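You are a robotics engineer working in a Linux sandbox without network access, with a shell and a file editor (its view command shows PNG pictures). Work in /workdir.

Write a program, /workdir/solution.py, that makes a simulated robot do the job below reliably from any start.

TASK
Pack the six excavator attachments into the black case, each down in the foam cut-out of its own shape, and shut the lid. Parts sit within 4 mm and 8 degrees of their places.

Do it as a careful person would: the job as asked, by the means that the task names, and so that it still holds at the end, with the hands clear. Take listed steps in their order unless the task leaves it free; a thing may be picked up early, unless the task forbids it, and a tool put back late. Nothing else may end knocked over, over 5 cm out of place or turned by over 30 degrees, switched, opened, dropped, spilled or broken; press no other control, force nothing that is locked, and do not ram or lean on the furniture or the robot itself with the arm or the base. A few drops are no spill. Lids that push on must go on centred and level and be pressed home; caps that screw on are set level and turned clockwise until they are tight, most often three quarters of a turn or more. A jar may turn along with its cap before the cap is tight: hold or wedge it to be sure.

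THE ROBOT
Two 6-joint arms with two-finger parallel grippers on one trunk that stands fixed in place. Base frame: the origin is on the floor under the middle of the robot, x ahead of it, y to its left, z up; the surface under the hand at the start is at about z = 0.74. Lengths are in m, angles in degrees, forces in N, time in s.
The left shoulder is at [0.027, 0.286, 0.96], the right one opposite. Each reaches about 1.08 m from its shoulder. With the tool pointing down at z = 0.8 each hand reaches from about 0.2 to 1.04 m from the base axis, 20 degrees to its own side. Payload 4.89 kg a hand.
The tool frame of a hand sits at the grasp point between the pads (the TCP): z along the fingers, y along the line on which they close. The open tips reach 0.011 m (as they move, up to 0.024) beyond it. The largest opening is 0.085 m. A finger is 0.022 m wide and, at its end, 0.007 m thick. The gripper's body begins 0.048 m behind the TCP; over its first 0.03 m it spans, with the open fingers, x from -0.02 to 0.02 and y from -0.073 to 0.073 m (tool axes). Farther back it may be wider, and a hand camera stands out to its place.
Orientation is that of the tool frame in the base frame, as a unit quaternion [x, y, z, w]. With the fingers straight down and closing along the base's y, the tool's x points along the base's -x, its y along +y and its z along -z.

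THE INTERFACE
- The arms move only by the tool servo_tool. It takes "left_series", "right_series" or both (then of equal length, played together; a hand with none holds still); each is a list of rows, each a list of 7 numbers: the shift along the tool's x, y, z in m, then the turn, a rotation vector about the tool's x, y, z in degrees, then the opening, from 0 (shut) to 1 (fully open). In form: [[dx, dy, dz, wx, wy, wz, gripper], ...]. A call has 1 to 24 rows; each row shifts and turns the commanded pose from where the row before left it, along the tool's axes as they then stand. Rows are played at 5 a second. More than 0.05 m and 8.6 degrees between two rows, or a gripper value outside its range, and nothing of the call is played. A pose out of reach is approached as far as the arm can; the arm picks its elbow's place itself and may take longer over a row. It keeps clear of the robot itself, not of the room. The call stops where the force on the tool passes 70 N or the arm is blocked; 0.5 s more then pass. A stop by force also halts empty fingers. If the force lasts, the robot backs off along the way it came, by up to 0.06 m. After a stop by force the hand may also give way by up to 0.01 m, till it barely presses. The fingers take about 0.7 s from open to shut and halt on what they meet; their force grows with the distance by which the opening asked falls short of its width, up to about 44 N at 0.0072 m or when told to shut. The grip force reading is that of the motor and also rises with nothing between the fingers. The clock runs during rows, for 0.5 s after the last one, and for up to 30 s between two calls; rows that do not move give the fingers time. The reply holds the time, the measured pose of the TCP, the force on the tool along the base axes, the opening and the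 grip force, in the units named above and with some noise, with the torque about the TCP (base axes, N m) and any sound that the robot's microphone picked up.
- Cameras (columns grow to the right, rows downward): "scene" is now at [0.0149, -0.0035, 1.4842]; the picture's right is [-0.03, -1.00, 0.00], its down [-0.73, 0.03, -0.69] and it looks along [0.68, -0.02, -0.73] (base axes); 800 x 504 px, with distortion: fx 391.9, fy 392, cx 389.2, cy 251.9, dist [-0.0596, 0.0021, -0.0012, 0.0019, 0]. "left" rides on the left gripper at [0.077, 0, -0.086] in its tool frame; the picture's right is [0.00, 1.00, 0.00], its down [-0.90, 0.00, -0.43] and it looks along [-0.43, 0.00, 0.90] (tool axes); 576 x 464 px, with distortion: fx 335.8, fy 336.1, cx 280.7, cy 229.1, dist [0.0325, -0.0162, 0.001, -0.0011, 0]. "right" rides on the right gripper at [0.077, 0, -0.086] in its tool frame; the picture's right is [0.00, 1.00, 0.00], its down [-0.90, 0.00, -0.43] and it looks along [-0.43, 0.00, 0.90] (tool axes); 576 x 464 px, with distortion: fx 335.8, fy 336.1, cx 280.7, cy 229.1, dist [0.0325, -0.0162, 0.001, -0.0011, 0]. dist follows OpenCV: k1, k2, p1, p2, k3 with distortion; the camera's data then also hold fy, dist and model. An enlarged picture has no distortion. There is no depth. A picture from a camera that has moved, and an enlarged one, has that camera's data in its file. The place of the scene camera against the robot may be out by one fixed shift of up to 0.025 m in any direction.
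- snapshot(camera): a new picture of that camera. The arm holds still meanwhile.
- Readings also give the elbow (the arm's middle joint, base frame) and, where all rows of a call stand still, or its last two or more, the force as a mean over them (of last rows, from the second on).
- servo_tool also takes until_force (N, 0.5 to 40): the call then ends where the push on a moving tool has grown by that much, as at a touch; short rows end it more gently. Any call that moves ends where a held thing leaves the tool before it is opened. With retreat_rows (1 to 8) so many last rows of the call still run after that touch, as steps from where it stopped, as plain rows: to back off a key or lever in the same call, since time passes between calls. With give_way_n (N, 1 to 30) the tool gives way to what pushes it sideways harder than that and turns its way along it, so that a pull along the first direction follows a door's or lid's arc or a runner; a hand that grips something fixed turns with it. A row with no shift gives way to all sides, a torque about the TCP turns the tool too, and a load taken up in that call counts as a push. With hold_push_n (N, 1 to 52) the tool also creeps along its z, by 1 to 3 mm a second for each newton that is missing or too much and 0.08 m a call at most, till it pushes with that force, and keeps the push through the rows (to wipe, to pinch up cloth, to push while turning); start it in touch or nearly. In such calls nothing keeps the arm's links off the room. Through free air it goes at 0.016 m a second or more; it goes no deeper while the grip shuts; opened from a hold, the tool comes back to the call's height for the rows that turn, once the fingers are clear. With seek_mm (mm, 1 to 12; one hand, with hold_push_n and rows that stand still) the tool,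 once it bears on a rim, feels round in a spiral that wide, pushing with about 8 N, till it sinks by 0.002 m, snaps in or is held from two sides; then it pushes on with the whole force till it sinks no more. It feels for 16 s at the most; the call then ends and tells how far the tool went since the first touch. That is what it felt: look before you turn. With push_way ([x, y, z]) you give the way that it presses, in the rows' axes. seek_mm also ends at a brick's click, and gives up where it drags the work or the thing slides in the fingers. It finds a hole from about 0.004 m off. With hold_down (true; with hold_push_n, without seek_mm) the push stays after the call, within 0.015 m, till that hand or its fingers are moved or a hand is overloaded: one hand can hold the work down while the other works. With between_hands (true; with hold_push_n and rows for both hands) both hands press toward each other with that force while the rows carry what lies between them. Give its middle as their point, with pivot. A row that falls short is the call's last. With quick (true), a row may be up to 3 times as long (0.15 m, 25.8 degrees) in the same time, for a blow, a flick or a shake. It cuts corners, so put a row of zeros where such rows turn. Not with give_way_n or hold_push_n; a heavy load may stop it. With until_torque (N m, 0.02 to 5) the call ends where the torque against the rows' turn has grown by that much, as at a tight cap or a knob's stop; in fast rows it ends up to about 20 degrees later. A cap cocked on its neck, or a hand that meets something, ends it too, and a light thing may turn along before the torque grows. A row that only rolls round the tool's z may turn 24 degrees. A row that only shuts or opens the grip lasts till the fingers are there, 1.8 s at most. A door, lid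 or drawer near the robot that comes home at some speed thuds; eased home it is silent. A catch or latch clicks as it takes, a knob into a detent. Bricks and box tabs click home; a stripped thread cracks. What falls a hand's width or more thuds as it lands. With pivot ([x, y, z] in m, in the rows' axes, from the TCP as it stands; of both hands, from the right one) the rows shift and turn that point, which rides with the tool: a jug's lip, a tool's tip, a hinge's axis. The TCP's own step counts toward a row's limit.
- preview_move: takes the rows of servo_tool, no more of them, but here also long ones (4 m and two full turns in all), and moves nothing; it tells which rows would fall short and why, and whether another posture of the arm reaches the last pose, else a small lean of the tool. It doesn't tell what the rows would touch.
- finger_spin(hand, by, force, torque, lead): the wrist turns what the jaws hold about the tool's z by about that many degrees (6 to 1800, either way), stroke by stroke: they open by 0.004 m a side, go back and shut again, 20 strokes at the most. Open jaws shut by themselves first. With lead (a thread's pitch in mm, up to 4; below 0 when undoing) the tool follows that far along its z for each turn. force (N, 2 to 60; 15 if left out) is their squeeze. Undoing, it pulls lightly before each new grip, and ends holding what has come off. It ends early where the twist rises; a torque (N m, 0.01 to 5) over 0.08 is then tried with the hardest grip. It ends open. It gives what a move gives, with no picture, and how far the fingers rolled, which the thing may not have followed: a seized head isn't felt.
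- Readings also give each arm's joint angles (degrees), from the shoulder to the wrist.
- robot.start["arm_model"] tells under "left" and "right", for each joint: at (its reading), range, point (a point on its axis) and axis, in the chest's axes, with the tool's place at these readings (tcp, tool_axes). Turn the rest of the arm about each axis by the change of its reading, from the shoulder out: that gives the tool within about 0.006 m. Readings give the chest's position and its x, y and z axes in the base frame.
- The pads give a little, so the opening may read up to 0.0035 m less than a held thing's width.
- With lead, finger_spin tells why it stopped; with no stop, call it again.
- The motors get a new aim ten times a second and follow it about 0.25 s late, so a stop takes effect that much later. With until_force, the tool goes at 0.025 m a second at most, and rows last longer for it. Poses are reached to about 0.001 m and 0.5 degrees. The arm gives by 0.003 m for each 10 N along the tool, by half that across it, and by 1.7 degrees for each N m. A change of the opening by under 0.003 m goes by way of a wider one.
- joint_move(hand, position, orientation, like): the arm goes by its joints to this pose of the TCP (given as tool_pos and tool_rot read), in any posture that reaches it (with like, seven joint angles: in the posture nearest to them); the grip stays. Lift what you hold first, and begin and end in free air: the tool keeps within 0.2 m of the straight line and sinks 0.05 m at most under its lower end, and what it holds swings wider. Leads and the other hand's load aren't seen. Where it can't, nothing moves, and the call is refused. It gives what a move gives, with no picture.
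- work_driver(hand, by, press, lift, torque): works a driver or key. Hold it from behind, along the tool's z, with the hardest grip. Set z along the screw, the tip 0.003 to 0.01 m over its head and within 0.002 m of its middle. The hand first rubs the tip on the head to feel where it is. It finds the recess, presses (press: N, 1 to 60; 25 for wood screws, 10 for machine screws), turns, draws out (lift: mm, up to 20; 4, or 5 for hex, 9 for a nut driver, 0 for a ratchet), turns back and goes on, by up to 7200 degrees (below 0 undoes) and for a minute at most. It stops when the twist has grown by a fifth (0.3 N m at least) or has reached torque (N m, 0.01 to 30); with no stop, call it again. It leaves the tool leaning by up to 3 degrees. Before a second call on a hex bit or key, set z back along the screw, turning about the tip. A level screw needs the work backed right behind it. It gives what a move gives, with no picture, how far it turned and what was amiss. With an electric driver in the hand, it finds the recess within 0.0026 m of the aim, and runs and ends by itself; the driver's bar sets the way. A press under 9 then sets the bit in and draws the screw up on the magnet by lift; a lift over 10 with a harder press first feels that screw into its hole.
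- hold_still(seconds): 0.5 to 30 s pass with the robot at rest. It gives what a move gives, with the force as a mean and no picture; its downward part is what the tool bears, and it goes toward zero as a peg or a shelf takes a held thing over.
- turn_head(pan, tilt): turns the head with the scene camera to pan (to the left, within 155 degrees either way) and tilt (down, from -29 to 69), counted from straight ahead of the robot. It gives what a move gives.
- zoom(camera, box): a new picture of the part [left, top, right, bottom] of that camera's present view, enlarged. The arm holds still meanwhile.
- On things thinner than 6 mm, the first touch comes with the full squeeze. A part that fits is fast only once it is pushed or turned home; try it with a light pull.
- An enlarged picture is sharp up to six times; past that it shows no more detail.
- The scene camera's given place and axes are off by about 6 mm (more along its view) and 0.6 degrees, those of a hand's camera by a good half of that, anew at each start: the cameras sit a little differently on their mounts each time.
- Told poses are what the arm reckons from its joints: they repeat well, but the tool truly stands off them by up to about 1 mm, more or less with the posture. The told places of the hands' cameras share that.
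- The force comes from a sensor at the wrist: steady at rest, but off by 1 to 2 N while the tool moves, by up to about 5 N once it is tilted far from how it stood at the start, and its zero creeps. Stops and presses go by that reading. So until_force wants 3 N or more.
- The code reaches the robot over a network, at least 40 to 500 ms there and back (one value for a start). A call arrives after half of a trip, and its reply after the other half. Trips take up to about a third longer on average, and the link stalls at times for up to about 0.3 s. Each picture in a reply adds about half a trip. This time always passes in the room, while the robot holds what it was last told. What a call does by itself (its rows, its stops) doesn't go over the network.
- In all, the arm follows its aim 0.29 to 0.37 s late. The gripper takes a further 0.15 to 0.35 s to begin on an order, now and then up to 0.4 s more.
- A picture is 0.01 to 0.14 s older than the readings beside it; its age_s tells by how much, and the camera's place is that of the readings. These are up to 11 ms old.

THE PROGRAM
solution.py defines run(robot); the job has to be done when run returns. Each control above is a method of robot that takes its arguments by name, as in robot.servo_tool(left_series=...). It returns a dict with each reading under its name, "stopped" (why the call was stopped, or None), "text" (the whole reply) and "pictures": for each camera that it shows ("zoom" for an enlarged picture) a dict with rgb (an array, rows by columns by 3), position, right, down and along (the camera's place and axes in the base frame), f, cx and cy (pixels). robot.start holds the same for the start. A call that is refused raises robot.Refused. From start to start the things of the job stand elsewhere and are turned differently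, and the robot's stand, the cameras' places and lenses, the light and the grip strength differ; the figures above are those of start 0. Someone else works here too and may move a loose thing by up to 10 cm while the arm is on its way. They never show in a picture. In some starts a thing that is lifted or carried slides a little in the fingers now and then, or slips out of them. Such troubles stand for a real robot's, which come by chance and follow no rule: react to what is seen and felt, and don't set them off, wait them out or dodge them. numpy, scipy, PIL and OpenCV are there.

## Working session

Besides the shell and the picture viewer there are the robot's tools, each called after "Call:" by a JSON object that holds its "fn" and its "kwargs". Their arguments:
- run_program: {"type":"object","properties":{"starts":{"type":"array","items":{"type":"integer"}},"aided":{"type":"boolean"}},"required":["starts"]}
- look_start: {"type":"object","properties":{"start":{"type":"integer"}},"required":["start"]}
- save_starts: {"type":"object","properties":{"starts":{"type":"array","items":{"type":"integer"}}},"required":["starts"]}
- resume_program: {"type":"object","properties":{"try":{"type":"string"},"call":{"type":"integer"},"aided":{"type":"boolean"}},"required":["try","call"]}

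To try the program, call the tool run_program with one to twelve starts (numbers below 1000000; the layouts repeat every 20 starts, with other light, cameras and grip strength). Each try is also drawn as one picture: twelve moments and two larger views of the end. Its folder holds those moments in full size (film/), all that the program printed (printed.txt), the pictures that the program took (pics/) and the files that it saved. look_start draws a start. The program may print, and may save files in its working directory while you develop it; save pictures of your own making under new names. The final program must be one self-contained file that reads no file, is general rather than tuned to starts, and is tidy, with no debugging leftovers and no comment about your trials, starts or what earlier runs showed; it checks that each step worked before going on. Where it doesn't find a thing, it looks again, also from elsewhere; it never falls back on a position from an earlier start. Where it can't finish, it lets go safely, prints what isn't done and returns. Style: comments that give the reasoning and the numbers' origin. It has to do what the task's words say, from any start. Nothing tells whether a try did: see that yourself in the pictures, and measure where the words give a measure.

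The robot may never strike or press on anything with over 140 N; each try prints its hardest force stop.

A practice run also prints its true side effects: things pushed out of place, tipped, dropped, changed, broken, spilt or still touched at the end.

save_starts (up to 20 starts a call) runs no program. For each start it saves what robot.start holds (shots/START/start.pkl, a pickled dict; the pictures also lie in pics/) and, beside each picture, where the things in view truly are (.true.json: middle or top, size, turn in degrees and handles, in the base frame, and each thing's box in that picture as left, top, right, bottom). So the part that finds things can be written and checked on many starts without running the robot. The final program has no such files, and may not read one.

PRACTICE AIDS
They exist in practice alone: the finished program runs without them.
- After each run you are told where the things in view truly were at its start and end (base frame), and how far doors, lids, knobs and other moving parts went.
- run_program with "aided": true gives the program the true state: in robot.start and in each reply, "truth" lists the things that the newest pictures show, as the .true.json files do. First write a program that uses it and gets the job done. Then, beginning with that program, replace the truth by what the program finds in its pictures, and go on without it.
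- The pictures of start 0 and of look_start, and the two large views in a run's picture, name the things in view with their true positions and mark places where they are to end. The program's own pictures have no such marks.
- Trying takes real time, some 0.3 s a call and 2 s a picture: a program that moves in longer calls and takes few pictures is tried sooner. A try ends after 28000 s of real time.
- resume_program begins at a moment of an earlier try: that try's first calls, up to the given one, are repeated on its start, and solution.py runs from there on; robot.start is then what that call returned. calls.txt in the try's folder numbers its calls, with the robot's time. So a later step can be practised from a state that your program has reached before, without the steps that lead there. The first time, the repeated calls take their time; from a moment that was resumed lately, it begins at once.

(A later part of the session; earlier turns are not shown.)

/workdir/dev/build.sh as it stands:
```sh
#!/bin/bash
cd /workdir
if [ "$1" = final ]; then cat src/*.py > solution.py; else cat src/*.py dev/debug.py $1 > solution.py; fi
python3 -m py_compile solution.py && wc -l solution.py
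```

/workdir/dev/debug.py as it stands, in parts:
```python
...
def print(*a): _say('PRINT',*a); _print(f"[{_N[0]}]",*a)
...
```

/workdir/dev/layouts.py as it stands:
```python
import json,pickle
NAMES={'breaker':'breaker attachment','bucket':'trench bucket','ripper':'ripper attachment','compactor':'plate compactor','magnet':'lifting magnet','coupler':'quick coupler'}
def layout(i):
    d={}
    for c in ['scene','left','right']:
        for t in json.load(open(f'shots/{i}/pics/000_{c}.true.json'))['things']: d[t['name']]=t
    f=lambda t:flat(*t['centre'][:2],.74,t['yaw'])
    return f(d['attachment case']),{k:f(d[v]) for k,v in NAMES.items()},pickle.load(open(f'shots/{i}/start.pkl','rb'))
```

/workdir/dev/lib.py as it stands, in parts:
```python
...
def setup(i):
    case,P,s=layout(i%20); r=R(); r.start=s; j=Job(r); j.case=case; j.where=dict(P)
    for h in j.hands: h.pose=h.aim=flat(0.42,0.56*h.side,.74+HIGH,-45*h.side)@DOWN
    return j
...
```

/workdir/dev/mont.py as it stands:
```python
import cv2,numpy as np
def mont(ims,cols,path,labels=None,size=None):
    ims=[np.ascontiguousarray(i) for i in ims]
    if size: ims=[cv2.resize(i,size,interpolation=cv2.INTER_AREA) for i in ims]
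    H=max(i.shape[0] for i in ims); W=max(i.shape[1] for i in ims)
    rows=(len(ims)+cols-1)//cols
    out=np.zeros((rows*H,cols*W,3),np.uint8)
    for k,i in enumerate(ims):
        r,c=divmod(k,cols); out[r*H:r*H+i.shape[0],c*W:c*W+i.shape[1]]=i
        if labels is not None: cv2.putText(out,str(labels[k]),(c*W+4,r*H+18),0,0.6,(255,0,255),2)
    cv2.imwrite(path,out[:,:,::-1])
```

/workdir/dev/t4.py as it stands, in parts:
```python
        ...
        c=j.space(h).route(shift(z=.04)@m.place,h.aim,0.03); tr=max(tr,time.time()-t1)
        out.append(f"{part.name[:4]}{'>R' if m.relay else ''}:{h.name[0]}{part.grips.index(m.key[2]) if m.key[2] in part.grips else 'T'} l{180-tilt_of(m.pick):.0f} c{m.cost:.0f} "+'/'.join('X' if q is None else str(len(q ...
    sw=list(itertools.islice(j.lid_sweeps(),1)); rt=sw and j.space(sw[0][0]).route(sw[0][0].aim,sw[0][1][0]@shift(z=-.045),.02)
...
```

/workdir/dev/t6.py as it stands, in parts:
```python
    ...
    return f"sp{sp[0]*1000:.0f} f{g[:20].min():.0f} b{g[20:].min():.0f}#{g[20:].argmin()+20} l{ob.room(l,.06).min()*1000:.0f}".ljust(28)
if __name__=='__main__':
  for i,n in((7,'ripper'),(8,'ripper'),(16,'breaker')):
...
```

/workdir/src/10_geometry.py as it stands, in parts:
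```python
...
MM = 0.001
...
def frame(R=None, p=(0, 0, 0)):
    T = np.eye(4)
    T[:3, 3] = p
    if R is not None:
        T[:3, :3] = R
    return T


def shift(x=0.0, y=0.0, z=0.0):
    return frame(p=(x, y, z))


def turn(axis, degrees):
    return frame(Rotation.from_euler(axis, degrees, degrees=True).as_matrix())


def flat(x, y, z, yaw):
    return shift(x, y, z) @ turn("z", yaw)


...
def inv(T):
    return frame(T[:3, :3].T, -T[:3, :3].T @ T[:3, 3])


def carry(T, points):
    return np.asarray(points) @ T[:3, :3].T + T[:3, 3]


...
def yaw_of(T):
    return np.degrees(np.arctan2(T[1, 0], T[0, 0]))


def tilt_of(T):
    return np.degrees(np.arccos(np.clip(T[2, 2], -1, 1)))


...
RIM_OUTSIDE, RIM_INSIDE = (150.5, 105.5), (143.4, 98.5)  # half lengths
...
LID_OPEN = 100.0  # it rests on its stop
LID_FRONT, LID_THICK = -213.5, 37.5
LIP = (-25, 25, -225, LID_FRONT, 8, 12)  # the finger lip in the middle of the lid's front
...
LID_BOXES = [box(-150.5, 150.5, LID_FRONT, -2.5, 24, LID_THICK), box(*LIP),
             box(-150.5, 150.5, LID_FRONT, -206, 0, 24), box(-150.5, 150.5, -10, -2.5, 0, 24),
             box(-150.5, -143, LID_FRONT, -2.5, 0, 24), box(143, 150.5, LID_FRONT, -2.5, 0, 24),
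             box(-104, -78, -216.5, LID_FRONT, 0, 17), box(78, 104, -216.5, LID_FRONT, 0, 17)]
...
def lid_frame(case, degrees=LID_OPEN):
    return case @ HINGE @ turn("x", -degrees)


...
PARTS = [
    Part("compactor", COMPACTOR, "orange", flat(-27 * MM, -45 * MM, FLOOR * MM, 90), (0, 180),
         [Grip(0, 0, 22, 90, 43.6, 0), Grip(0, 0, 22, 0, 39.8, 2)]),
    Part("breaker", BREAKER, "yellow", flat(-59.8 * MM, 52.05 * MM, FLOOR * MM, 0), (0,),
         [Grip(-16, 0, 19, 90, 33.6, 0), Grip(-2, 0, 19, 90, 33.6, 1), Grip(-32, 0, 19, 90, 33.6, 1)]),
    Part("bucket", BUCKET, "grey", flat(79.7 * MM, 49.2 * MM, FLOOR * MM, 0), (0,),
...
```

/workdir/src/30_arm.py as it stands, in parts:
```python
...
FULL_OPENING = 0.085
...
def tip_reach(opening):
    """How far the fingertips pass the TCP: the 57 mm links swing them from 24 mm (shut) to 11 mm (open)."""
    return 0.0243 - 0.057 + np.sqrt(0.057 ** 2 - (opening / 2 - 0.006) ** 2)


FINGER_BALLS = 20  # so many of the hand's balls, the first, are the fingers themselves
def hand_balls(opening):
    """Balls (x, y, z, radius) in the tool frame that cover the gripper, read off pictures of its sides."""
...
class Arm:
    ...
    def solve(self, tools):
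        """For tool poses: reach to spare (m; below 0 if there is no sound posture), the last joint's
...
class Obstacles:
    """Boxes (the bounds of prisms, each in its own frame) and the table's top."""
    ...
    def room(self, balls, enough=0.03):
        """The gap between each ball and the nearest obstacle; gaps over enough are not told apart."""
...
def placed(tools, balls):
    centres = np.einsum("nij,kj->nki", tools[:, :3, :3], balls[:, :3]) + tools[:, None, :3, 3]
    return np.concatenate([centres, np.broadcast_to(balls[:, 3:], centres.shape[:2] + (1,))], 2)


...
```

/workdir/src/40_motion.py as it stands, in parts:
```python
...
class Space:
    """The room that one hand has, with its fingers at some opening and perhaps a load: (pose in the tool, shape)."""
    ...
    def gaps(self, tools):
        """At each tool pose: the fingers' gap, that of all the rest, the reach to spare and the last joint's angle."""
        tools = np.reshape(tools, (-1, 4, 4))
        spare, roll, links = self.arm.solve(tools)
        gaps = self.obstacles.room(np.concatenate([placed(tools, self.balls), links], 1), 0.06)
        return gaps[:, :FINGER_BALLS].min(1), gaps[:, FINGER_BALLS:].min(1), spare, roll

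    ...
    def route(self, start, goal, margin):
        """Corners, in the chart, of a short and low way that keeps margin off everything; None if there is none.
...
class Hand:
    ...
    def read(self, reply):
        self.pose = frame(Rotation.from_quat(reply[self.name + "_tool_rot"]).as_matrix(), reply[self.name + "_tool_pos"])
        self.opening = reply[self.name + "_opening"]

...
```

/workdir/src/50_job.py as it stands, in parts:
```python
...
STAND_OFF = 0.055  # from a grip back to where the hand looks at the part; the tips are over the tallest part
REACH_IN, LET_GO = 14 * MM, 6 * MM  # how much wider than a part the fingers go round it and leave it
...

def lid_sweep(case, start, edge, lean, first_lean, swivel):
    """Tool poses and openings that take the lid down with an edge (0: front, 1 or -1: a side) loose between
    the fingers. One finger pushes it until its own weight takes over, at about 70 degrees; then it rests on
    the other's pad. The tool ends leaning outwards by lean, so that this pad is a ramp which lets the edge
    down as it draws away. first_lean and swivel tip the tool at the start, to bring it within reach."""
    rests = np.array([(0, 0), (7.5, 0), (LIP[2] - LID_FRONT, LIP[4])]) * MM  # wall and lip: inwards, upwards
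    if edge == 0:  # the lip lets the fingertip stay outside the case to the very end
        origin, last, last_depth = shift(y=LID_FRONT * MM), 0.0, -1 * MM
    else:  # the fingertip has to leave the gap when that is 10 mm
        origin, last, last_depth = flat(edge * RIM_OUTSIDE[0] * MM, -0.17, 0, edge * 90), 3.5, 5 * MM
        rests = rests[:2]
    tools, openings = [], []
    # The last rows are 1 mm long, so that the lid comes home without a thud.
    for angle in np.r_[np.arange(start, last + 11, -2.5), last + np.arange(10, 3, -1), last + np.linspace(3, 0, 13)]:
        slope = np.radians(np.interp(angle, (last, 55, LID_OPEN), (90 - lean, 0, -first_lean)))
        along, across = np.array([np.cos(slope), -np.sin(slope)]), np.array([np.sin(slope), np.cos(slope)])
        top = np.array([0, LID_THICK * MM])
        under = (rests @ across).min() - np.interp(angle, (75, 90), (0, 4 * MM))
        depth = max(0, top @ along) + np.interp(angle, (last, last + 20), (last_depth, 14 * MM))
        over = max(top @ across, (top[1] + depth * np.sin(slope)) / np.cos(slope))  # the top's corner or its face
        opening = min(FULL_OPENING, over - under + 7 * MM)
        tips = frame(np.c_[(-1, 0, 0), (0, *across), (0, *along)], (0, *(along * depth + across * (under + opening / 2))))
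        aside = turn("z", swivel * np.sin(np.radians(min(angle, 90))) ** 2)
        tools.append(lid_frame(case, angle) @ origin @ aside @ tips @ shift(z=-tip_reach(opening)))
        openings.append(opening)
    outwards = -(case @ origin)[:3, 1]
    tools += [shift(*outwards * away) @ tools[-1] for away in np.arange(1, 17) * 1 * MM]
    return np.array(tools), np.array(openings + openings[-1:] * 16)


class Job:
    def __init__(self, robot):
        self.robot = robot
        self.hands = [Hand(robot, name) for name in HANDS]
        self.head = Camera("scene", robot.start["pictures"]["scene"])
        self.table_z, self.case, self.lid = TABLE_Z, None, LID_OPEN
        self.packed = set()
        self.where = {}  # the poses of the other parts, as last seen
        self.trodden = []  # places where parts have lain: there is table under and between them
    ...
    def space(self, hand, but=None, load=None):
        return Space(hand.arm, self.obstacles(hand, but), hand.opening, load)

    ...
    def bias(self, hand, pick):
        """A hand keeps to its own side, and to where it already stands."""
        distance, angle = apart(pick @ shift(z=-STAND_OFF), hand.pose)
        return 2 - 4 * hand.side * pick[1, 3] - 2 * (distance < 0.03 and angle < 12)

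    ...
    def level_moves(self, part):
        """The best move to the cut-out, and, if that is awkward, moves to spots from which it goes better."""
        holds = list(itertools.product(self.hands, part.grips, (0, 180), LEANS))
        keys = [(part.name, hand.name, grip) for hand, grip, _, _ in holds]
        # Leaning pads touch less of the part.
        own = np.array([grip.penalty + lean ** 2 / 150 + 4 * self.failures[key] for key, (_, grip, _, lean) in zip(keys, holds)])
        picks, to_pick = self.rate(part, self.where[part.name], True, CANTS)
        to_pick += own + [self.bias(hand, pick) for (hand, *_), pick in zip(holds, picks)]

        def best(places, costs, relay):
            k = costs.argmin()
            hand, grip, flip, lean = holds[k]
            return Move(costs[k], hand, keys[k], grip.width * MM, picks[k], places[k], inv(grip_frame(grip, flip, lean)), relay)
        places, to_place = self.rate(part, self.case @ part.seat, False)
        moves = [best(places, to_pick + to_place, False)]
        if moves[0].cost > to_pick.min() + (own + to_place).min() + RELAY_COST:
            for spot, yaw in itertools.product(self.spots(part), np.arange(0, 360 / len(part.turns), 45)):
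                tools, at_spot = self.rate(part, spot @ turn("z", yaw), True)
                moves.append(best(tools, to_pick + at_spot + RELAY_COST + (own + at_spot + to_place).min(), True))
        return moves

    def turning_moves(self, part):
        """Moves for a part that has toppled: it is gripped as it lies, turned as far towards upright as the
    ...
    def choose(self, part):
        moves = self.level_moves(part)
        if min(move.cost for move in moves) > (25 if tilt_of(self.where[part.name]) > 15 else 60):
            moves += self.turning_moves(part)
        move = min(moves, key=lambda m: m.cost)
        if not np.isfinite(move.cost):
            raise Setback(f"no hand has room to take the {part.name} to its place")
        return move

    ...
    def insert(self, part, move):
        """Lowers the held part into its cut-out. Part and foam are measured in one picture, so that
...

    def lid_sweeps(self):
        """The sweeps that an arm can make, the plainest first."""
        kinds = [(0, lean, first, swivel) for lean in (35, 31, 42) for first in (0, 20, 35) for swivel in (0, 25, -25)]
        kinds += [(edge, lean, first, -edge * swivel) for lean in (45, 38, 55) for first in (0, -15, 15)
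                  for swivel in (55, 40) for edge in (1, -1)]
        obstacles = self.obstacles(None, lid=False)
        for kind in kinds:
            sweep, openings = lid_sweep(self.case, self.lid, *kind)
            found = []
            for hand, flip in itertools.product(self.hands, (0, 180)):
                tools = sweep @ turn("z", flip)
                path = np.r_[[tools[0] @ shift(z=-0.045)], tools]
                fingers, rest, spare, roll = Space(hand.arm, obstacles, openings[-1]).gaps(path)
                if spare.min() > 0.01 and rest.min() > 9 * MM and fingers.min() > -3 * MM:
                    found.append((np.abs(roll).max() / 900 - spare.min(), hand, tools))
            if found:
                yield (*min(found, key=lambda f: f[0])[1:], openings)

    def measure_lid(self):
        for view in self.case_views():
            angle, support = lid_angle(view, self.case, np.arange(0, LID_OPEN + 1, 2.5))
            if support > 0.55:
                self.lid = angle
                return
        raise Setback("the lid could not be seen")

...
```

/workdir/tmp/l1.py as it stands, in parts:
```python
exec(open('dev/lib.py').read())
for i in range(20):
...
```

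```bash
cd /workdir && python3 - <<'EOF'
import re
p='src/50_job.py'; s=open(p).read()
a=s.index('def lid_sweep('); b=s.index('class Job:')
s=s[:a]+'''def lid_sweep(case, start, edge, slopes, swivel):
    """Lid angles, tool poses and openings that take the lid down with an edge (0: front, 1 or -1: a side) loose
    between the fingers. One finger pushes it until its own weight takes over, at about 70 degrees; then it rests
    on the other's pad. slopes are the tool's angles to the lid when that is open, half shut and shut: at the end
    the lower pad is a ramp, which lets the edge down as it draws away. swivel brings the start within reach."""
    rests = np.array([(0, 0), (7.5, 0), (LIP[2] - LID_FRONT, LIP[4])]) * MM  # wall and lip: inwards, upwards
    if edge == 0:  # the lip lets the fingertip stay outside the case to the very end
        origin, last, last_depth = shift(y=LID_FRONT * MM), 0.0, -1 * MM
    else:  # the fingertip has to leave the gap when that is 10 mm
        origin, last, last_depth = flat(edge * RIM_OUTSIDE[0] * MM, -0.17, 0, edge * 90), 3.5, 5 * MM
        rests = rests[:2]
    # The last rows are 1 mm long, so that the lid comes home without a thud.
    angles = np.r_[np.arange(start, last + 11, -2.5), last + np.arange(10, 3, -1), last + np.linspace(3, 0, 13)]
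    steps = []
    for angle in angles:
        slope = np.radians(np.interp(angle, (last, 55, LID_OPEN), slopes[::-1]))
        aside = swivel * np.sin(np.radians(min(angle, 90))) ** 2
        along, across = np.array([np.cos(slope), -np.sin(slope)]), np.array([np.sin(slope), np.cos(slope)])
        top = np.array([0, LID_THICK * MM])
        under = (rests @ across).min() - np.interp(angle, (75, 90), (0, 4 * MM))
        depth = max(0, top @ along) + np.interp(angle, (last, last + 20), (last_depth, 14 * MM))
        corner = depth + 11 * MM * abs(np.sin(np.radians(aside)))  # the deeper corner of a fingertip
        over = max(top @ across, (top[1] + corner * np.sin(slope)) / np.cos(slope))  # the top's edge or its face
        opening = min(FULL_OPENING, over - under + 7 * MM)
        tips = frame(np.c_[(-1, 0, 0), (0, *across), (0, *along)], (0, *(along * depth + across * (under + opening / 2))))
        steps.append((angle, lid_frame(case, angle) @ origin @ tips @ turn("y", aside) @ shift(z=-tip_reach(opening)), opening))
    outwards, tool = -(case @ origin)[:3, 1], steps[-1][1]
    steps += [(0.0, shift(*outwards * away * MM) @ tool, opening) for away in range(1, 17)]
    return tuple(np.array(column) for column in zip(*steps))


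'''+s[b:]
a=s.index('    def lid_sweeps('); b=s.index('    def measure_lid(')
s=s[:a]+'''    def lid_sweeps(self):
        """The sweeps that an arm can make, the plainest first."""
        kinds = [(0, (first, 0, last), swivel) for last in (55, 59, 48) for first in (0, -20, -35) for swivel in (0, 25, -25)]
        kinds += [(edge, (first, middle, last), -edge * swivel) for last in (45, 52, 35)
                  for first, middle in ((0, 0), (20, 20), (45, 45), (-15, 0)) for swivel in (40, 55, 20) for edge in (1, -1)]
        obstacles, lid = self.obstacles(None, lid=False), Obstacles(-1.0, [(np.eye(4), LID_BOXES)])
        for kind in kinds:
            angles, sweep, openings = lid_sweep(self.case, self.lid, *kind)
            to_lid = np.array([inv(lid_frame(self.case, angle)) for angle in angles])
            found = []
            for hand, flip in itertools.product(self.hands, (0, 180)):
                tools = sweep @ turn("z", flip)
                path = np.r_[[tools[0] @ shift(z=-0.045)], tools]
                fingers, rest, spare, roll = Space(hand.arm, obstacles, openings[-1]).gaps(path)
                if spare.min() > 0.01 and rest.min() > 9 * MM and fingers.min() > -3 * MM:
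                    bodies = [np.r_[placed(T @ tool[None], hand_balls(opening)[FINGER_BALLS:])[0], placed(T[None], links)[0]]
                              for T, tool, opening, links in zip(to_lid, tools, openings, hand.arm.solve(tools)[2])]
                    if lid.room(np.array(bodies)).min() > 0:
                        found.append((np.abs(roll).max() / 900 - spare.min(), hand, tools))
            if found:
                yield (*min(found, key=lambda f: f[0])[1:], openings)

'''+s[b:]
open(p,'w').write(s)
EOF
cat > dev/l2.py <<'EOF'
exec(open('dev/lib.py').read())
j=setup(1); j.where={}; j.packed={p.name for p in PARTS}
_ls=lid_sweep; last=[None]
def lid_sweep(*a): last[0]=a[2:]; return _ls(*a)
for x,y in [(0.825,-0.111),(0.8,0.0),(0.72,0.1),(0.65,0)]:
    out=[]
    for yaw in list(range(-180,180,20))+[72]:
        j.case=flat(x,y,.74,yaw); sw=next(j.lid_sweeps(),None)
        out.append(f"{yaw}:"+(f"{sw[0].name[0]}{last[0][0]}{list(last[0][1])}{last[0][2]}".replace(' ','') if sw else 'NONE'))
    print(x,y,' '.join(out),flush=True)
EOF
time python3 dev/l2.py
```

```text
0.825 -0.111 -180:r1[0,0,45]-40 -160:r0[0,0,55]0 -140:r0[0,0,55]25 -120:r0[-20,0,55]25 -100:r0[-35,0,55]0 -80:r0[-35,0,55]25 -60:l0[-35,0,55]-25 -40:r0[-35,0,55]0 -20:r0[-20,0,55]-25 0:r0[0,0,55]-25 20:r0[0,0,55]-25 40:r-1[20,20,45]40 60:r-1[20,20,45]55 80:l1[45,45,45]-40 100:l1[20,20,45]-55 120:l1[20,20,45]-40 140:l1[0,0,45]-40 160:l0[-20,0,55]25 72:r-1[45,45,45]40
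0.8 0.0 -180:l0[-20,0,55]25 -160:l0[-35,0,55]25 -140:r0[0,0,55]25 -120:r0[-20,0,55]25 -100:r0[-35,0,55]25 -80:l0[-35,0,55]-25 -60:l0[-20,0,55]-25 -40:l0[0,0,55]-25 -20:r0[-35,0,55]-25 0:r0[-20,0,55]-25 20:r0[0,0,55]-25 40:r-1[0,0,45]40 60:r-1[20,20,45]40 80:l1[45,45,45]-40 100:l1[45,45,45]-40 120:l1[20,20,45]-40 140:l1[0,0,45]-40 160:l0[0,0,55]25 72:l1[20,20,45]-55
0.72 0.1 -180:l0[0,0,55]0 -160:l0[0,0,55]25 -140:r0[0,0,55]25 -120:r0[0,0,55]25 -100:l0[-20,0,55]0 -80:l0[0,0,55]-25 -60:l0[0,0,55]-25 -40:l0[0,0,55]0 -20:l0[0,0,55]0 0:l0[0,0,55]0 20:r0[0,0,55]-25 40:r0[0,0,55]-25 60:l1[20,20,45]-40 80:l1[20,20,45]-55 100:r-1[45,45,45]40 120:l0[0,0,55]0 140:l0[0,0,55]0 160:l0[0,0,55]0 72:l1[20,20,45]-40
0.65 0 -180:r0[0,0,55]0 -160:r0[0,0,55]0 -140:r0[0,0,55]0 -120:r0[0,0,55]0 -100:r0[0,0,55]25 -80:l0[0,0,55]-25 -60:l0[0,0,55]0 -40:l0[0,0,55]0 -20:l0[0,0,55]0 0:l0[0,0,55]0 20:r0[0,0,55]0 40:r0[0,0,55]0 60:r0[0,0,55]0 80:r0[0,0,59]0 100:l0[0,0,59]0 120:l0[0,0,55]0 140:l0[0,0,55]0 160:l0[0,0,55]0 72:r0[0,0,55]0
real	0m32.365s
user	0m29.134s
sys	0m0.723s
```

```bash
cd /workdir && python3 - <<'EOF'
p='src/50_job.py'; s=open(p).read()
s=s.replace('''        to_pick += own + [self.bias(hand, pick) for (hand, *_), pick in zip(holds, picks)]

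''','''        to_pick += own + [self.bias(hand, pick) for (hand, *_), pick in zip(holds, picks)]
        if np.isinf(to_pick).all():
            return []

''')
s=s.replace('''        if min(move.cost for move in moves) > (25 if tilt_of(self.where[part.name]) > 15 else 60):
            moves += self.turning_moves(part)
        move = min(moves, key=lambda m: m.cost)
        if not np.isfinite(move.cost):
''','''        if not moves or (tilt_of(self.where[part.name]) > 15 and min(move.cost for move in moves) > 25):
            moves += self.turning_moves(part)
        move = min(moves, key=lambda m: m.cost, default=None)
        if move is None or np.isinf(move.cost):
''')
open(p,'w').write(s)
EOF
cat > dev/t8.py <<'EOF'
exec(open('dev/lib.py').read())
def rand_layout(seed):
    r=np.random.default_rng(seed); j=setup(seed%20)
    if seed<20: return j
    cx,cy=r.uniform(.64,.83),r.uniform(-.15,.155); yaw=r.uniform(-180,180) if seed%2 else r.normal(-80,50)
    j.case=flat(cx,cy,.74,yaw); j.where={}
    for p in PARTS:
        side=1 if p.name in('breaker','magnet','coupler') else -1
        for _ in range(1000):
            pose=flat(np.clip(cx+r.uniform(-.25,.18),.45,.93),cy+side*r.uniform(.16,.45),.74,r.uniform(-180,180))
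            if abs(pose[1,3])>.5 or np.hypot(pose[0,3]-.06,abs(pose[1,3])-.42)>.9: continue
            ob=j.obstacles(None); ob.table_z=0; pts=carry(pose,p.shape.points[::10]); pts=np.r_[pts,pts+(0,0,.05)]
            if ob.room(np.c_[pts,0*pts[:,0]],.06).min()>.035: break
        j.where[p.name]=pose
    return j
if __name__=='__main__':
  for i in range(int(sys.argv[1]),int(sys.argv[2])):
    j=rand_layout(i); out=[]; t0=time.time(); todo=list(PARTS); n=0; worst=0; bad=False
    while todo and n<16:
        part=todo.pop(0); n+=1
        try: m=j.choose(part)
        except Setback: out.append(part.name[:4]+':NONE'); todo.append(part); continue
        h=m.hand; h.opening=m.width+REACH_IN; worst=max(worst,m.cost)
        a=j.space(h).route(h.aim,m.pick@shift(z=-STAND_OFF),0.02)
        j.trodden.append(j.where.pop(part.name)[:2,3])
        h.opening=m.width; sp=j.space(h,None,(m.held,part.shape))
        tools=np.array([shift(z=l)@m.place for l in np.arange(0.026,0.08,0.004)]); g=tools[np.argmax(np.minimum(sp.room(tools),0.013))]
        b=sp.route(shift(z=.02)@m.pick,g,0.013)
        if m.relay: j.where[part.name]=m.place@m.held; todo.insert(0,part)
        else: j.packed.add(part.name)
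        h.opening+=LET_GO
        c=j.space(h).route(shift(z=.04)@m.place,h.aim,0.03)
        if m.relay or m.cost>14 or any(q is None for q in(a,b,c)) or m.key[2] not in part.grips:
            out.append(f"{part.name[:4]}{'>R' if m.relay else ''}:{h.name[0]}{part.grips.index(m.key[2]) if m.key[2] in part.grips else 'T'} l{180-tilt_of(m.pick):.0f} c{m.cost:.0f} "+'/'.join('X' if q is None else str(len(q)) for q in(a,b,c)))
    sw=list(itertools.islice(j.lid_sweeps(),1)); rt=sw and j.space(sw[0][0]).route(sw[0][0].aim,sw[0][1][0]@shift(z=-.045),.02)
    print(i,'FAIL' if todo else 'ok',np.round(j.case[:2,3],2),round(yaw_of(j.case)),'|'.join(out),'lid',sw and (sw[0][0].name,None if rt is None else len(rt)),round(time.time()-t0),flush=True)
EOF
export OMP_NUM_THREADS=1 OPENBLAS_NUM_THREADS=1; (python3 dev/t8.py 0 20 > tmp/t8a.txt &  python3 dev/t8.py 20 44 > tmp/t8b.txt; wait); cat tmp/t8a.txt tmp/t8b.txt
```

```text
0 ok [ 0.8  -0.06] 0 magn:r0 l25 c14 3/6/2 lid ('right', 2) 12
1 ok [ 0.82 -0.11] 72 brea:NONE|coup>R:l0 l15 c12 2/5/2|brea>R:l0 l0 c16 2/3/2 lid ('right', 2) 22
2 ok [ 0.76 -0.06] 171 buck>R:r0 l15 c11 2/4/2|ripp>R:r0 l5 c12 2/3/2 lid ('left', 2) 11
3 ok [0.66 0.03] -59  lid ('left', 2) 10
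4 ok [ 0.76 -0.15] 12 coup>R:l0 l0 c9 2/3/2 lid ('right', 3) 14
5 ok [0.79 0.12] -80  lid ('left', 2) 9
6 ok [ 0.7  -0.11] -90  lid ('right', 2) 8
7 ok [ 0.73 -0.06] -175 buck>R:r1 l20 c16 2/7/3|ripp>R:r1 l20 c15 2/3/2 lid ('right', 2) 16
8 ok [0.72 0.07] 169 ripp>R:r0 l10 c12 2/3/2 lid ('left', 3) 16
9 ok [0.7  0.15] -64  lid ('left', 2) 9
10 ok [0.77 0.1 ] -20  lid ('left', 2) 11
11 ok [0.72 0.08] -25  lid ('left', 2) 10
12 ok [0.74 0.12] -92  lid ('left', 2) 11
13 ok [ 0.7  -0.04] -107  lid ('right', 2) 7
14 ok [0.67 0.03] -82  lid ('left', 2) 9
15 ok [0.68 0.07] -91  lid ('left', 2) 10
16 ok [ 0.7  -0.05] -90 brea:l1 l9 c21 2/5/2 lid ('right', 2) 10
17 ok [0.7  0.05] -103  lid ('right', 2) 11
18 ok [ 0.64 -0.08] -7 coup>R:l0 l0 c9 2/4/3 lid ('right', 2) 16
19 ok [0.64 0.  ] 16  lid ('right', 3) 11
20 ok [ 0.69 -0.01] -10 coup>R:l0 l0 c9 2/5/3 lid ('left', 2) 15
21 ok [0.79 0.03] 76 brea>R:l1 l20 c19 2/5/3 lid ('left', 2) 16
22 ok [ 0.71 -0.09] -145  lid ('right', 2) 8
23 ok [0.77 0.05] -134 ripp>R:r0 l0 c9 2/2/2 lid ('right', 2) 9
24 ok [ 0.7  -0.03] -138 buck>R:r0 l20 c12 2/5/2 lid ('right', 2) 19
25 ok [ 0.67 -0.15] -102  lid ('right', 2) 10
26 ok [ 0.73 -0.08] -22 coup>R:l0 l0 c8 2/4/2 lid ('right', 3) 15
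27 ok [ 0.77 -0.05] -136  lid ('right', 2) 10
28 ok [0.8  0.12] -92  lid ('left', 2) 10
29 ok [0.65 0.  ] 7  lid ('left', 2) 13
30 ok [ 0.68 -0.02] -128  lid ('right', 2) 10
31 ok [ 0.81 -0.13] 62 coup>R:l0 l5 c10 2/2/2 lid ('right', 2) 15
32 ok [0.67 0.02] -81  lid ('left', 2) 9
33 ok [0.72 0.02] 147 buck>R:r0 l0 c8 2/5/3|ripp>R:r1 l15 c13 2/4/3 lid ('left', 3) 14
34 ok [0.64 0.12] 49 brea>R:l0 l0 c8 2/5/3 lid ('right', 2) 11
35 ok [ 0.7  -0.01] 157 buck>R:r0 l5 c10 2/5/3 lid ('left', 3) 12
36 ok [ 0.67 -0.03] -93  lid ('right', 2) 9
37 ok [0.77 0.05] -155  lid ('left', 2) 10
38 ok [ 0.73 -0.07] -42  lid ('left', 2) 10
39 ok [0.74 0.01] -131  lid ('right', 2) 10
40 ok [0.78 0.06] -118  lid ('right', 2) 10
41 ok [0.82 0.08] -135 ripp>R:r0 l0 c9 2/2/2 lid ('right', 2) 10
42 ok [ 0.79 -0.02] -42  lid ('left', 2) 9
43 ok [ 0.76 -0.14] -173  lid ('right', 2) 10
```

```bash
cd /workdir && dev/build.sh && cat dev/tr.sh
```

```text
1802 solution.py
#!/bin/bash
awk -v a=$2 -v b=$3 '{s=substr($0,2,3)+0; if(s>=a&&s<=b)print}' /workdir/runs/$1/trace.txt | cut -c1-${4:-190}
```

Call:
{"fn": "run_program", "kwargs": {"starts": [1,16,0,19], "aided": true}}

```text
start 1: the program ran to its end; ended at 648 s after 269 calls; force stops 0; side effects: none; picture: runs/010_start1/film.png
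truly, at the start (base frame, m): attachment case middle [0.825, -0.111, 0.756], turned 72.0 degrees; breaker attachment middle [0.843, 0.172, 0.756], turned -138.0 degrees; trench bucket middle [0.795, -0.383, 0.757], turned 121.0 degrees; ripper attachment middle [0.633, -0.405, 0.756], turned 12.0 degrees; plate compactor middle [0.916, -0.471, 0.763], turned -34.0 degrees; lifting magnet middle [0.615, 0.056, 0.762], turned -145.0 degrees; quick coupler middle [0.688, 0.159, 0.756], turned 82.0 degrees; attachment case lid middle [0.677, -0.064, 0.874], turned to 100.0 degrees (shut 0.0, open 100.0)
truly, at the end (base frame, m): attachment case middle [0.825, -0.111, 0.756], turned 73.0 degrees; breaker attachment middle [0.758, -0.152, 0.768], turned 73.0 degrees; lifting magnet middle [0.891, -0.089, 0.774], turned -161.0 degrees; quick coupler middle [0.904, -0.016, 0.768], turned 162.0 degrees; relief valve middle [0.62, 0.556, 0.767], turned -90.0 degrees; pressure gauge middle [0.62, 0.602, 0.766], turned -90.0 degrees; blue elbow middle [0.615, 0.514, 0.766], turned -90.0 degrees; red elbow middle [0.615, 0.646, 0.766], turned -90.0 degrees; fitting block middle [0.62, 0.58, 0.751], turned -90.0 degrees
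truly, parts that move: attachment case lid turns from 0 (shut) to 100 (open) degrees: 100 at the start, -0 to 100 on the way, -0 at the end; way bar (green end pushed in: it drives in; red: o slides from -5 (shut) to 5 (open) mm: 5 at the start, 5 to 5 on the way, 5 at the end; electric cross screwdriver shaft turns from 0 (shut) to 360 (open) degrees: 0 at the start, 0 to 0 on the way, 0 at the end
[46] Setback: no hand has room to take the breaker to its place
[46] Setback: no hand has room to take the breaker to its place
[46] Setback: no hand has room to take the breaker to its place
[46] Setback: no hand has room to take the breaker to its place
[53] Setback: the bucket could not be gripped
[108] Setback: the coupler slipped out
[150] Setback: the magnet slipped out
[188] Setback: the breaker slipped out
[216] Setback: the breaker slipped out
[245] Setback: the breaker is not down in its cut-out
[269] All six parts are packed and the lid is shut.
real 809 cpu 87

start 16: the program ran to its end; ended at 480 s after 209 calls; force stops 0; side effects: none; picture: runs/010_start16/film.png
truly, at the start (base frame, m): attachment case middle [0.698, -0.05, 0.756], turned -90.0 degrees; breaker attachment middle [0.933, 0.125, 0.756], turned 37.0 degrees; trench bucket middle [0.825, -0.274, 0.757], turned -98.0 degrees; ripper attachment middle [0.617, -0.311, 0.756], turned -83.0 degrees; plate compactor middle [0.677, -0.424, 0.763], turned 52.0 degrees; lifting magnet middle [0.756, 0.168, 0.762], turned 46.0 degrees; quick coupler middle [0.654, 0.424, 0.756], turned -135.0 degrees; attachment case lid middle [0.854, -0.05, 0.874], turned to 100.0 degrees (shut 0.0, open 100.0)
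truly, at the end (base frame, m): attachment case middle [0.698, -0.05, 0.756], turned -90.0 degrees; breaker attachment middle [0.751, 0.01, 0.768], turned -90.0 degrees; trench bucket middle [0.748, -0.13, 0.769], turned -90.0 degrees; lifting magnet middle [0.644, -0.09, 0.774], turned 10.0 degrees; quick coupler middle [0.653, -0.164, 0.768], turned 1.0 degrees; blue elbow middle [0.615, 0.564, 0.766], turned -90.0 degrees; relief valve middle [0.62, 0.606, 0.767], turned -90.0 degrees; pressure gauge middle [0.62, 0.652, 0.766], turned -90.0 degrees; red elbow middle [0.615, 0.696, 0.766], turned -90.0 degrees
truly, parts that move: attachment case lid turns from 0 (shut) to 100 (open) degrees: 100 at the start, -0 to 100 on the way, -0 at the end; way bar (green end pushed in: it drives in; red: o slides from -5 (shut) to 5 (open) mm: 5 at the start, 5 to 5 on the way, 5 at the end; electric cross screwdriver shaft turns from 0 (shut) to 360 (open) degrees: 0 at the start, 0 to 0 on the way, 0 at the end
[54] Setback: the breaker slipped out
[209] All six parts are packed and the lid is shut.
real 656 cpu 89

start 0: the program ran to its end; ended at 768 s after 404 calls; force stops 0; side effects: none; picture: runs/010_start0/film.png
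truly, at the start (base frame, m): attachment case middle [0.805, -0.058, 0.756], turned 0.0 degrees; breaker attachment middle [0.778, 0.246, 0.756], turned 75.0 degrees; trench bucket middle [0.799, -0.251, 0.757], turned 126.0 degrees; ripper attachment middle [0.56, -0.097, 0.756], turned 175.0 degrees; plate compactor middle [0.654, -0.376, 0.763], turned 134.0 degrees; lifting magnet middle [0.679, 0.134, 0.762], turned 49.0 degrees; quick coupler middle [0.562, 0.28, 0.756], turned 0.0 degrees; attachment case lid middle [0.805, 0.098, 0.874], turned to 100.0 degrees (shut 0.0, open 100.0)
truly, at the end (base frame, m): attachment case middle [0.899, -0.047, 0.756], turned 15.0 degrees; breaker attachment middle [0.826, -0.012, 0.768], turned 15.0 degrees; trench bucket middle [0.965, 0.021, 0.769], turned 15.0 degrees; ripper attachment middle [0.816, -0.11, 0.768], turned 105.0 degrees; plate compactor middle [0.884, -0.098, 0.775], turned -75.0 degrees; lifting magnet middle [0.971, -0.086, 0.79], turned 106.0 degrees; quick coupler middle [1.02, -0.062, 0.768], turned 105.0 degrees; blue elbow middle [0.565, 0.614, 0.766], turned -90.0 degrees; relief valve middle [0.57, 0.656, 0.767], turned -90.0 degrees; pressure gauge middle [0.57, 0.702, 0.766], turned -90.0 degrees; electric cross screwdriver middle [0.759, 0.698, 0.899], turned -90.0 degrees; fitting block middle [0.57, 0.68, 0.751], turned -90.0 degrees; cross screwdriver middle [0.76, 0.614, 0.841], turned -90.0 degrees; red elbow middle [0.565, 0.746, 0.766], turned -90.0 degrees
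truly, parts that move: attachment case lid turns from 0 (shut) to 100 (open) degrees: 100 at the start, 100 to 100 on the way, 100 at the end; way bar (green end pushed in: it drives in; red: o slides from -5 (shut) to 5 (open) mm: 5 at the start, 5 to 5 on the way, 5 at the end
[194] Setback: the magnet does not go into its cut-out
[243] Setback: the magnet does not go into its cut-out
[264] Setback: the magnet has slid too far in the fingers
[301] Setback: the magnet has slid too far in the fingers
[304] Setback: the magnet is not where it was
[325] Setback: the magnet is not where it was
[385] Setback: the magnet has slid too far in the fingers
[403] Setback: the magnet does not go into its cut-out
[403] Setback: no hand has room to take the magnet to its place
[403] Setback: no hand has room to take the magnet to its place
[403] Setback: no hand has room to take the magnet to its place
[403] Setback: no hand has room to take the magnet to its place
[403] Setback: no hand has room to take the magnet to its place
[403] Stopped: the tries are used up
[404] Not done: the magnet is not packed; the lid is not shut
real 1120 cpu 158

start 19: the program ran to its end; ended at 419 s after 184 calls; force stops 0; side effects: none; picture: runs/010_start19/film.png
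truly, at the start (base frame, m): attachment case middle [0.639, 0.001, 0.756], turned 16.0 degrees; breaker attachment middle [0.579, 0.236, 0.756], turned -38.0 degrees; trench bucket middle [0.66, -0.251, 0.757], turned 85.0 degrees; ripper attachment middle [0.478, -0.266, 0.756], turned 154.0 degrees; plate compactor middle [0.514, -0.366, 0.763], turned 103.0 degrees; lifting magnet middle [0.451, 0.218, 0.762], turned -167.0 degrees; quick coupler middle [0.454, 0.31, 0.756], turned -162.0 degrees; attachment case lid middle [0.596, 0.15, 0.874], turned to 100.0 degrees (shut 0.0, open 100.0)
truly, at the end (base frame, m): attachment case middle [0.639, 0.001, 0.756], turned 16.0 degrees; breaker attachment middle [0.566, 0.034, 0.768], turned 16.0 degrees; lifting magnet middle [0.694, -0.042, 0.774], turned -175.0 degrees; quick coupler middle [0.762, -0.014, 0.768], turned 106.0 degrees; electric cross screwdriver middle [0.659, 0.698, 0.899], turned -90.0 degrees; cross screwdriver middle [0.66, 0.614, 0.841], turned -90.0 degrees; blue elbow middle [0.465, 0.614, 0.766], turned -90.0 degrees; relief valve middle [0.47, 0.656, 0.767], turned -90.0 degrees; pressure gauge middle [0.47, 0.702, 0.766], turned -90.0 degrees; way bar (green end pushed in: it drives in; red: o middle [0.654, 0.698, 0.848], slid to 0.005 (shut -0.005, open 0.005); fitting block middle [0.47, 0.68, 0.751], turned -90.0 degrees; red elbow middle [0.465, 0.746, 0.766], turned -90.0 degrees; screw block middle [0.55, 0.71, 0.749], turned -90.0 degrees
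truly, parts that move: attachment case lid turns from 0 (shut) to 100 (open) degrees: 100 at the start, -0 to 100 on the way, -0 at the end; way bar (green end pushed in: it drives in; red: o slides from -5 (shut) to 5 (open) mm: 5 at the start, 5 to 5 on the way, 5 at the end; electric cross screwdriver shaft turns from 0 (shut) to 360 (open) degrees: 0 at the start, 0 to 0 on the way, 0 at the end
[75] Setback: the bucket could not be gripped
[184] All six parts are packed and the lid is shut.
real 522 cpu 43
```

```bash
cd /workdir && dev/tr.sh 010_start0 150 215 230
```

```text
[150  310.3] view 37 right
[150  310.3]   AGAIN magnet ('(559.8 -19.8 740.2 yaw 57.5 tilt 0.2)', 0, [560.0, -20.0, 762.0]) ([0.56, -0.019, 0.762], 112.0, 0, None)
[150  310.3] CHOOSE magnet ('right', 0, -0.1, '(559.9 -19.7 791.3 yaw -152.5 tilt 0.2)', '(843.5 -113.8 803.4 yaw 179.7 tilt 0.0)', False)
[151  312.5]    servo right 2 uf None pos [0.5607, -0.021, 0.8462] F [-1.0, -0.3, -0.4] op 0.0364 0.0  
[152  315.6]    servo right 3 uf 6 pos [0.56, -0.0193, 0.7921] F [-0.2, -0.3, -0.5] op 0.0364 0.0  
[153  315.6] view 38 right
[153  315.6]   fit take magnet sup 0.83 n 325 (560.2 -19.9 740.2 yaw 57.7 tilt 0.1) moved [0.2 -0.4 -0.0 -0.0 -0.2 0.2]
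[154  317.9]    servo right 4 uf None pos [0.5599, -0.0193, 0.7922] F [-0.2, 0.4, -0.1] op 0.0216 44.0  
[155  319.3]    servo right 4 uf None pos [0.5597, -0.0186, 0.8117] F [0.4, 0.1, -3.6] op 0.0216 44.0  
[156  322.0]    servo right 6 uf None pos [0.6699, 0.0009, 0.8618] F [0.2, 0.1, -3.5] op 0.0216 43.7  
[157  323.4]    servo right 4 uf None pos [0.7501, 0.0022, 0.8611] F [-0.7, 0.3, -3.5] op 0.0216 43.7  
[158  325.1]    servo right 5 uf None pos [0.8306, -0.08, 0.862] F [-0.7, 0.0, -3.5] op 0.0216 43.6  
[159  326.8]    servo right 5 uf None pos [0.8444, -0.1136, 0.8341] F [0.2, 0.1, -2.7] op 0.0216 44.2  
[160  326.8] view 39 right
[160  326.8]   hold change [0.2 -0.7 -0.0 -0.1 -0.0 0.6] n 1 sup 0.86
[160  326.8]   follow [0.0 0.0 0.4 0.0 -0.0 0.0] n 26 sup 0.75
[161  329.4]    servo right 3 uf None pos [0.8524, -0.1125, 0.8255] F [-0.3, 0.1, -3.0] op 0.0216 43.6  
[162  329.4] view 40 right
[162  329.4]   hold change [0.4 -0.1 0.0 0.1 -0.5 0.8] n 1 sup 0.9
[162  329.4]   follow [0.0 0.0 0.1 0.0 -0.0 0.0] n 26 sup 0.92
[163  331.5]    servo right 2 uf None pos [0.8596, -0.1138, 0.8238] F [-0.1, -0.2, -3.6] op 0.0216 43.7  
[164  331.5] view 41 right
[164  331.5]   hold change [-0.2 0.4 0.4 0.0 -0.3 0.6] n 1 sup 0.83
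[164  331.5]   follow [0.0 0.0 0.1 0.0 -0.0 0.0] n 26 sup 0.95
[165  333.5]    servo right 2 uf None pos [0.8671, -0.1139, 0.8238] F [-0.1, -0.2, -3.7] op 0.0216 43.6  
[166  333.5] view 42 right
[166  333.5]   hold change [-0.6 -0.2 0.4 0.1 0.6 -0.2] n 1 sup 0.84
[166  333.5]   follow [0.0 0.0 0.3 0.0 -0.0 0.0] n 26 sup 0.94
[167  335.5]    servo right 2 uf None pos [0.8734, -0.1138, 0.8247] F [-3.3, -0.2, -2.3] op 0.0216 43.1  
[168  335.5] view 43 right
[168  335.5]   hold change [-0.4 -0.3 0.0 -0.3 0.6 0.5] n 1 sup 0.82
[168  335.5]   follow [-0.0 0.1 0.2 0.0 -0.0 -0.0] n 1 sup 0.79
[169  336.8]    servo right 2 uf None pos [0.8744, -0.1127, 0.8244] F [-5.3, -0.7, -2.2] op 0.0216 43.7  
[170  338.6]    servo right 16 uf 5 pos [0.8746, -0.1129, 0.821] F [-3.5, -0.3, -1.8] op 0.0216 43.7 stopped in row 6 (right hand): the force on the tool changed by as much as  
[171  339.6]    servo right 2 uf None pos [0.8756, -0.1131, 0.8253] F [-0.5, -0.4, -3.6] op 0.0216 43.7  
[172  339.6] view 44 right
[172  339.6]   hold change [-0.5 0.0 -0.2 -0.2 2.6 -0.2] n 1 sup 0.82
[172  339.6]   follow [0.0 0.0 0.2 0.0 -0.0 0.0] n 26 sup 0.92
[173  341.8]    servo right 2 uf None pos [0.8767, -0.1127, 0.8257] F [-7.0, 0.6, -1.4] op 0.0216 43.3  
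[174  343.4]    servo right 17 uf 5 pos [0.8771, -0.1123, 0.8225] F [-3.7, 0.1, -3.3] op 0.0216 43.4 stopped in row 5 (right hand): the force on the tool changed by as much as  
[175  344.4]    servo right 2 uf None pos [0.8786, -0.1126, 0.8241] F [-6.9, 1.9, -3.1] op 0.0216 44.1  
[176  344.4] view 45 right
[176  344.4]   hold change [-3.0 -0.2 -0.6 -0.3 9.3 0.4] n 1 sup 0.77
[176  344.4]   follow [-0.6 0.0 0.2 0.0 -0.0 -0.0] n 1 sup 0.81
[177  345.9]    servo right 3 uf None pos [0.8747, -0.112, 0.8231] F [-5.4, 0.1, -3.2] op 0.0216 43.8  
[178  345.9] view 46 right
[178  345.9]   hold change [-2.5 -0.0 0.3 0.2 7.7 -0.1] n 1 sup 0.79
[178  345.9]   follow [-0.0 -0.1 0.4 0.0 -0.0 0.1] n 1 sup 0.77
[179  347.2]    servo right 2 uf None pos [0.8723, -0.1118, 0.8218] F [-8.1, 1.2, -3.6] op 0.0216 44.0  
[180  347.2] view 47 right
[180  347.2]   hold change [-1.4 0.1 0.0 0.1 4.3 -0.6] n 1 sup 0.8
[180  347.2]   follow [0.8 0.4 0.6 0.0 -0.0 0.2] n 1 sup 0.74
[181  348.5]    servo right 2 uf None pos [0.8724, -0.1112, 0.822] F [-7.7, 1.0, -5.1] op 0.0216 43.8  
[182  348.5] view 48 right
[182  348.5]   hold change [0.1 0.1 -0.1 0.1 0.8 -0.3] n 1 sup 0.83
[182  348.5]   follow [0.0 0.0 0.2 -0.0 -0.0 -0.0] n 26 sup 0.69
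[183  351.1]    servo right 3 uf None pos [0.8814, -0.1054, 0.8231] F [-7.1, -2.3, -4.1] op 0.0216 43.7  
[184  351.1] view 49 right
[184  351.1]   hold change [-0.1 -0.0 0.2 -0.0 0.2 0.2] n 1 sup 0.86
[184  351.1]   follow [0.0 0.0 -0.2 0.0 0.1 -0.0] n 26 sup 0.73
[185  353.3]    servo right 2 uf None pos [0.889, -0.1002, 0.8228] F [-8.8, -0.7, -1.7] op 0.0216 43.9  
[186  353.3] view 50 right
[186  353.3]   hold change [-0.3 0.3 0.1 0.1 0.1 0.1] n 1 sup 0.83
[186  353.3]   follow [0.0 0.0 0.1 -0.0 0.0 0.0] n 26 sup 0.77
[187  355.6]    servo right 3 uf None pos [0.8978, -0.0954, 0.8232] F [-8.4, -0.9, -2.6] op 0.0216 43.8  
[188  357.9]    servo right 2 uf None pos [0.899, -0.095, 0.838] F [-3.6, 0.5, -2.8] op 0.0216 43.9  
[189  359.3]    servo right 4 uf None pos [0.8318, -0.0796, 0.8678] F [0.3, 0.5, -2.7] op 0.0216 43.5  
[190  360.8]    servo right 4 uf None pos [0.7496, -0.0807, 0.8664] F [1.0, 0.4, -2.7] op 0.0216 43.4  
[191  362.6]    servo right 6 uf None pos [0.6407, -0.0811, 0.8156] F [0.0, 0.0, -3.8] op 0.0216 44.1  
[192  365.9]    servo right 15 uf 5 pos [0.6409, -0.0809, 0.7951] F [-0.6, -0.1, -2.0] op 0.0216 44.5 stopped in row 14 (right hand): the force on the tool changed by as much as 
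[193  367.8]    servo right 4 uf None pos [0.6409, -0.0809, 0.795] F [0.0, -0.1, -0.4] op 0.0299 0.1  
[194  370.0]    servo right 8 uf None pos [0.6399, -0.081, 0.8503] F [0.3, 0.3, -0.5] op 0.0299 0.1  
[194  370.0] PRINT Setback: the magnet does not go into its cut-out
[194  370.0] CHOOSE magnet ('right', 0, 6.2, '(640.4 -81.4 792.0 yaw -149.8 tilt 5.0)', '(905.8 -97.0 804.2 yaw -146.5 tilt 5.0)', False)
[195  372.5]    servo right 4 uf None pos [0.64, -0.081, 0.8502] F [0.4, 0.0, -0.7] op 0.0359 0.0  
[196  374.4]    servo right 6 uf None pos [0.6356, -0.0838, 0.8471] F [0.4, -0.4, -0.8] op 0.0359 0.0  
[197  374.4] view 51 right
[197  374.4]   AGAIN magnet ('(639.3 -81.5 740.3 yaw 86.4 tilt 0.1)', 0, [639.0, -81.0, 762.0]) ([0.64, -0.081, 0.762], 79.0, 0, None)
[197  374.4] CHOOSE magnet ('right', 0, 4.2, '(638.3 -81.9 792.3 yaw -153.5 tilt 4.9)', '(905.8 -97.0 804.2 yaw -146.5 tilt 5.0)', False)
[198  376.6]    servo right 2 uf None pos [0.6334, -0.0838, 0.8471] F [-0.6, -0.2, -0.3] op 0.0359 0.1  
[199  379.6]    servo right 3 uf 6 pos [0.6377, -0.0825, 0.7918] F [-0.5, 0.4, 0.3] op 0.0359 0.1  
[200  379.6] view 52 right
[200  379.6]   fit take magnet sup 0.76 n 327 (639.9 -81.6 740.4 yaw 85.4 tilt 0.4) moved [0.0 -0.6 0.0 -0.4 -0.0 -1.1]
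[201  381.9]    servo right 4 uf None pos [0.6377, -0.0824, 0.792] F [-0.3, 0.8, 0.6] op 0.0216 43.6  
[202  383.3]    servo right 4 uf None pos [0.6378, -0.0824, 0.812] F [0.1, -0.4, -3.7] op 0.0216 43.3  
[203  386.3]    servo right 3 uf None pos [0.6695, -0.0801, 0.8401] F [-0.2, -0.1, -2.9] op 0.0216 43.1  
[204  388.0]    servo right 5 uf None pos [0.7502, -0.1597, 0.8619] F [-0.4, -0.4, -2.5] op 0.0216 44.2  
[205  389.4]    servo right 4 uf None pos [0.8294, -0.1603, 0.8611] F [-0.2, -0.2, -3.6] op 0.0216 43.9  
[206  391.1]    servo right 5 uf None pos [0.906, -0.0964, 0.8649] F [0.3, -0.2, -2.6] op 0.0216 43.7  
[207  392.3]    servo right 3 uf None pos [0.9059, -0.0966, 0.8346] F [-1.0, -0.3, -2.5] op 0.0216 43.7  
[208  392.3] view 53 right
[208  392.3]   hold change [-0.8 -0.3 -0.5 0.1 -0.0 0.1] n 1 sup 0.78
[208  392.3]   follow [0.0 0.0 0.1 0.0 -0.0 0.0] n 26 sup 0.87
[209  395.0]    servo right 3 uf None pos [0.9122, -0.0919, 0.8264] F [-9.7, -1.4, 0.4] op 0.0216 43.7  
[210  395.0] view 54 right
[210  395.0]   hold change [-2.8 -0.1 0.1 -0.0 9.3 -0.4] n 1 sup 0.8
[210  395.0]   follow [0.2 0.2 0.4 0.0 -0.0 0.4] n 1 sup 0.87
[211  396.5]    servo right 3 uf None pos [0.9128, -0.0925, 0.8221] F [-5.7, -0.2, -4.1] op 0.0216 43.8  
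[212  396.5] view 55 right
[212  396.5]   hold change [-1.3 0.2 -0.3 0.0 3.6 0.6] n 1 sup 0.86
[212  396.5]   follow [0.0 0.0 0.4 0.0 -0.0 0.0] n 26 sup 0.57
[213  398.9]    servo right 2 uf None pos [0.913, -0.0981, 0.8238] F [-9.6, 2.6, -2.8] op 0.0216 44.0  
[214  398.9] view 56 right
[214  398.9]   hold change [-1.6 -0.3 -0.1 -0.3 4.8 1.1] n 1 sup 0.85
[214  398.9]   follow [0.0 0.0 0.4 0.0 0.0 -0.0] n 26 sup 0.67
[215  401.4]    servo right 2 uf None pos [0.9206, -0.1004, 0.8227] F [-8.2, 1.5, -2.5] op 0.0216 43.9  
```

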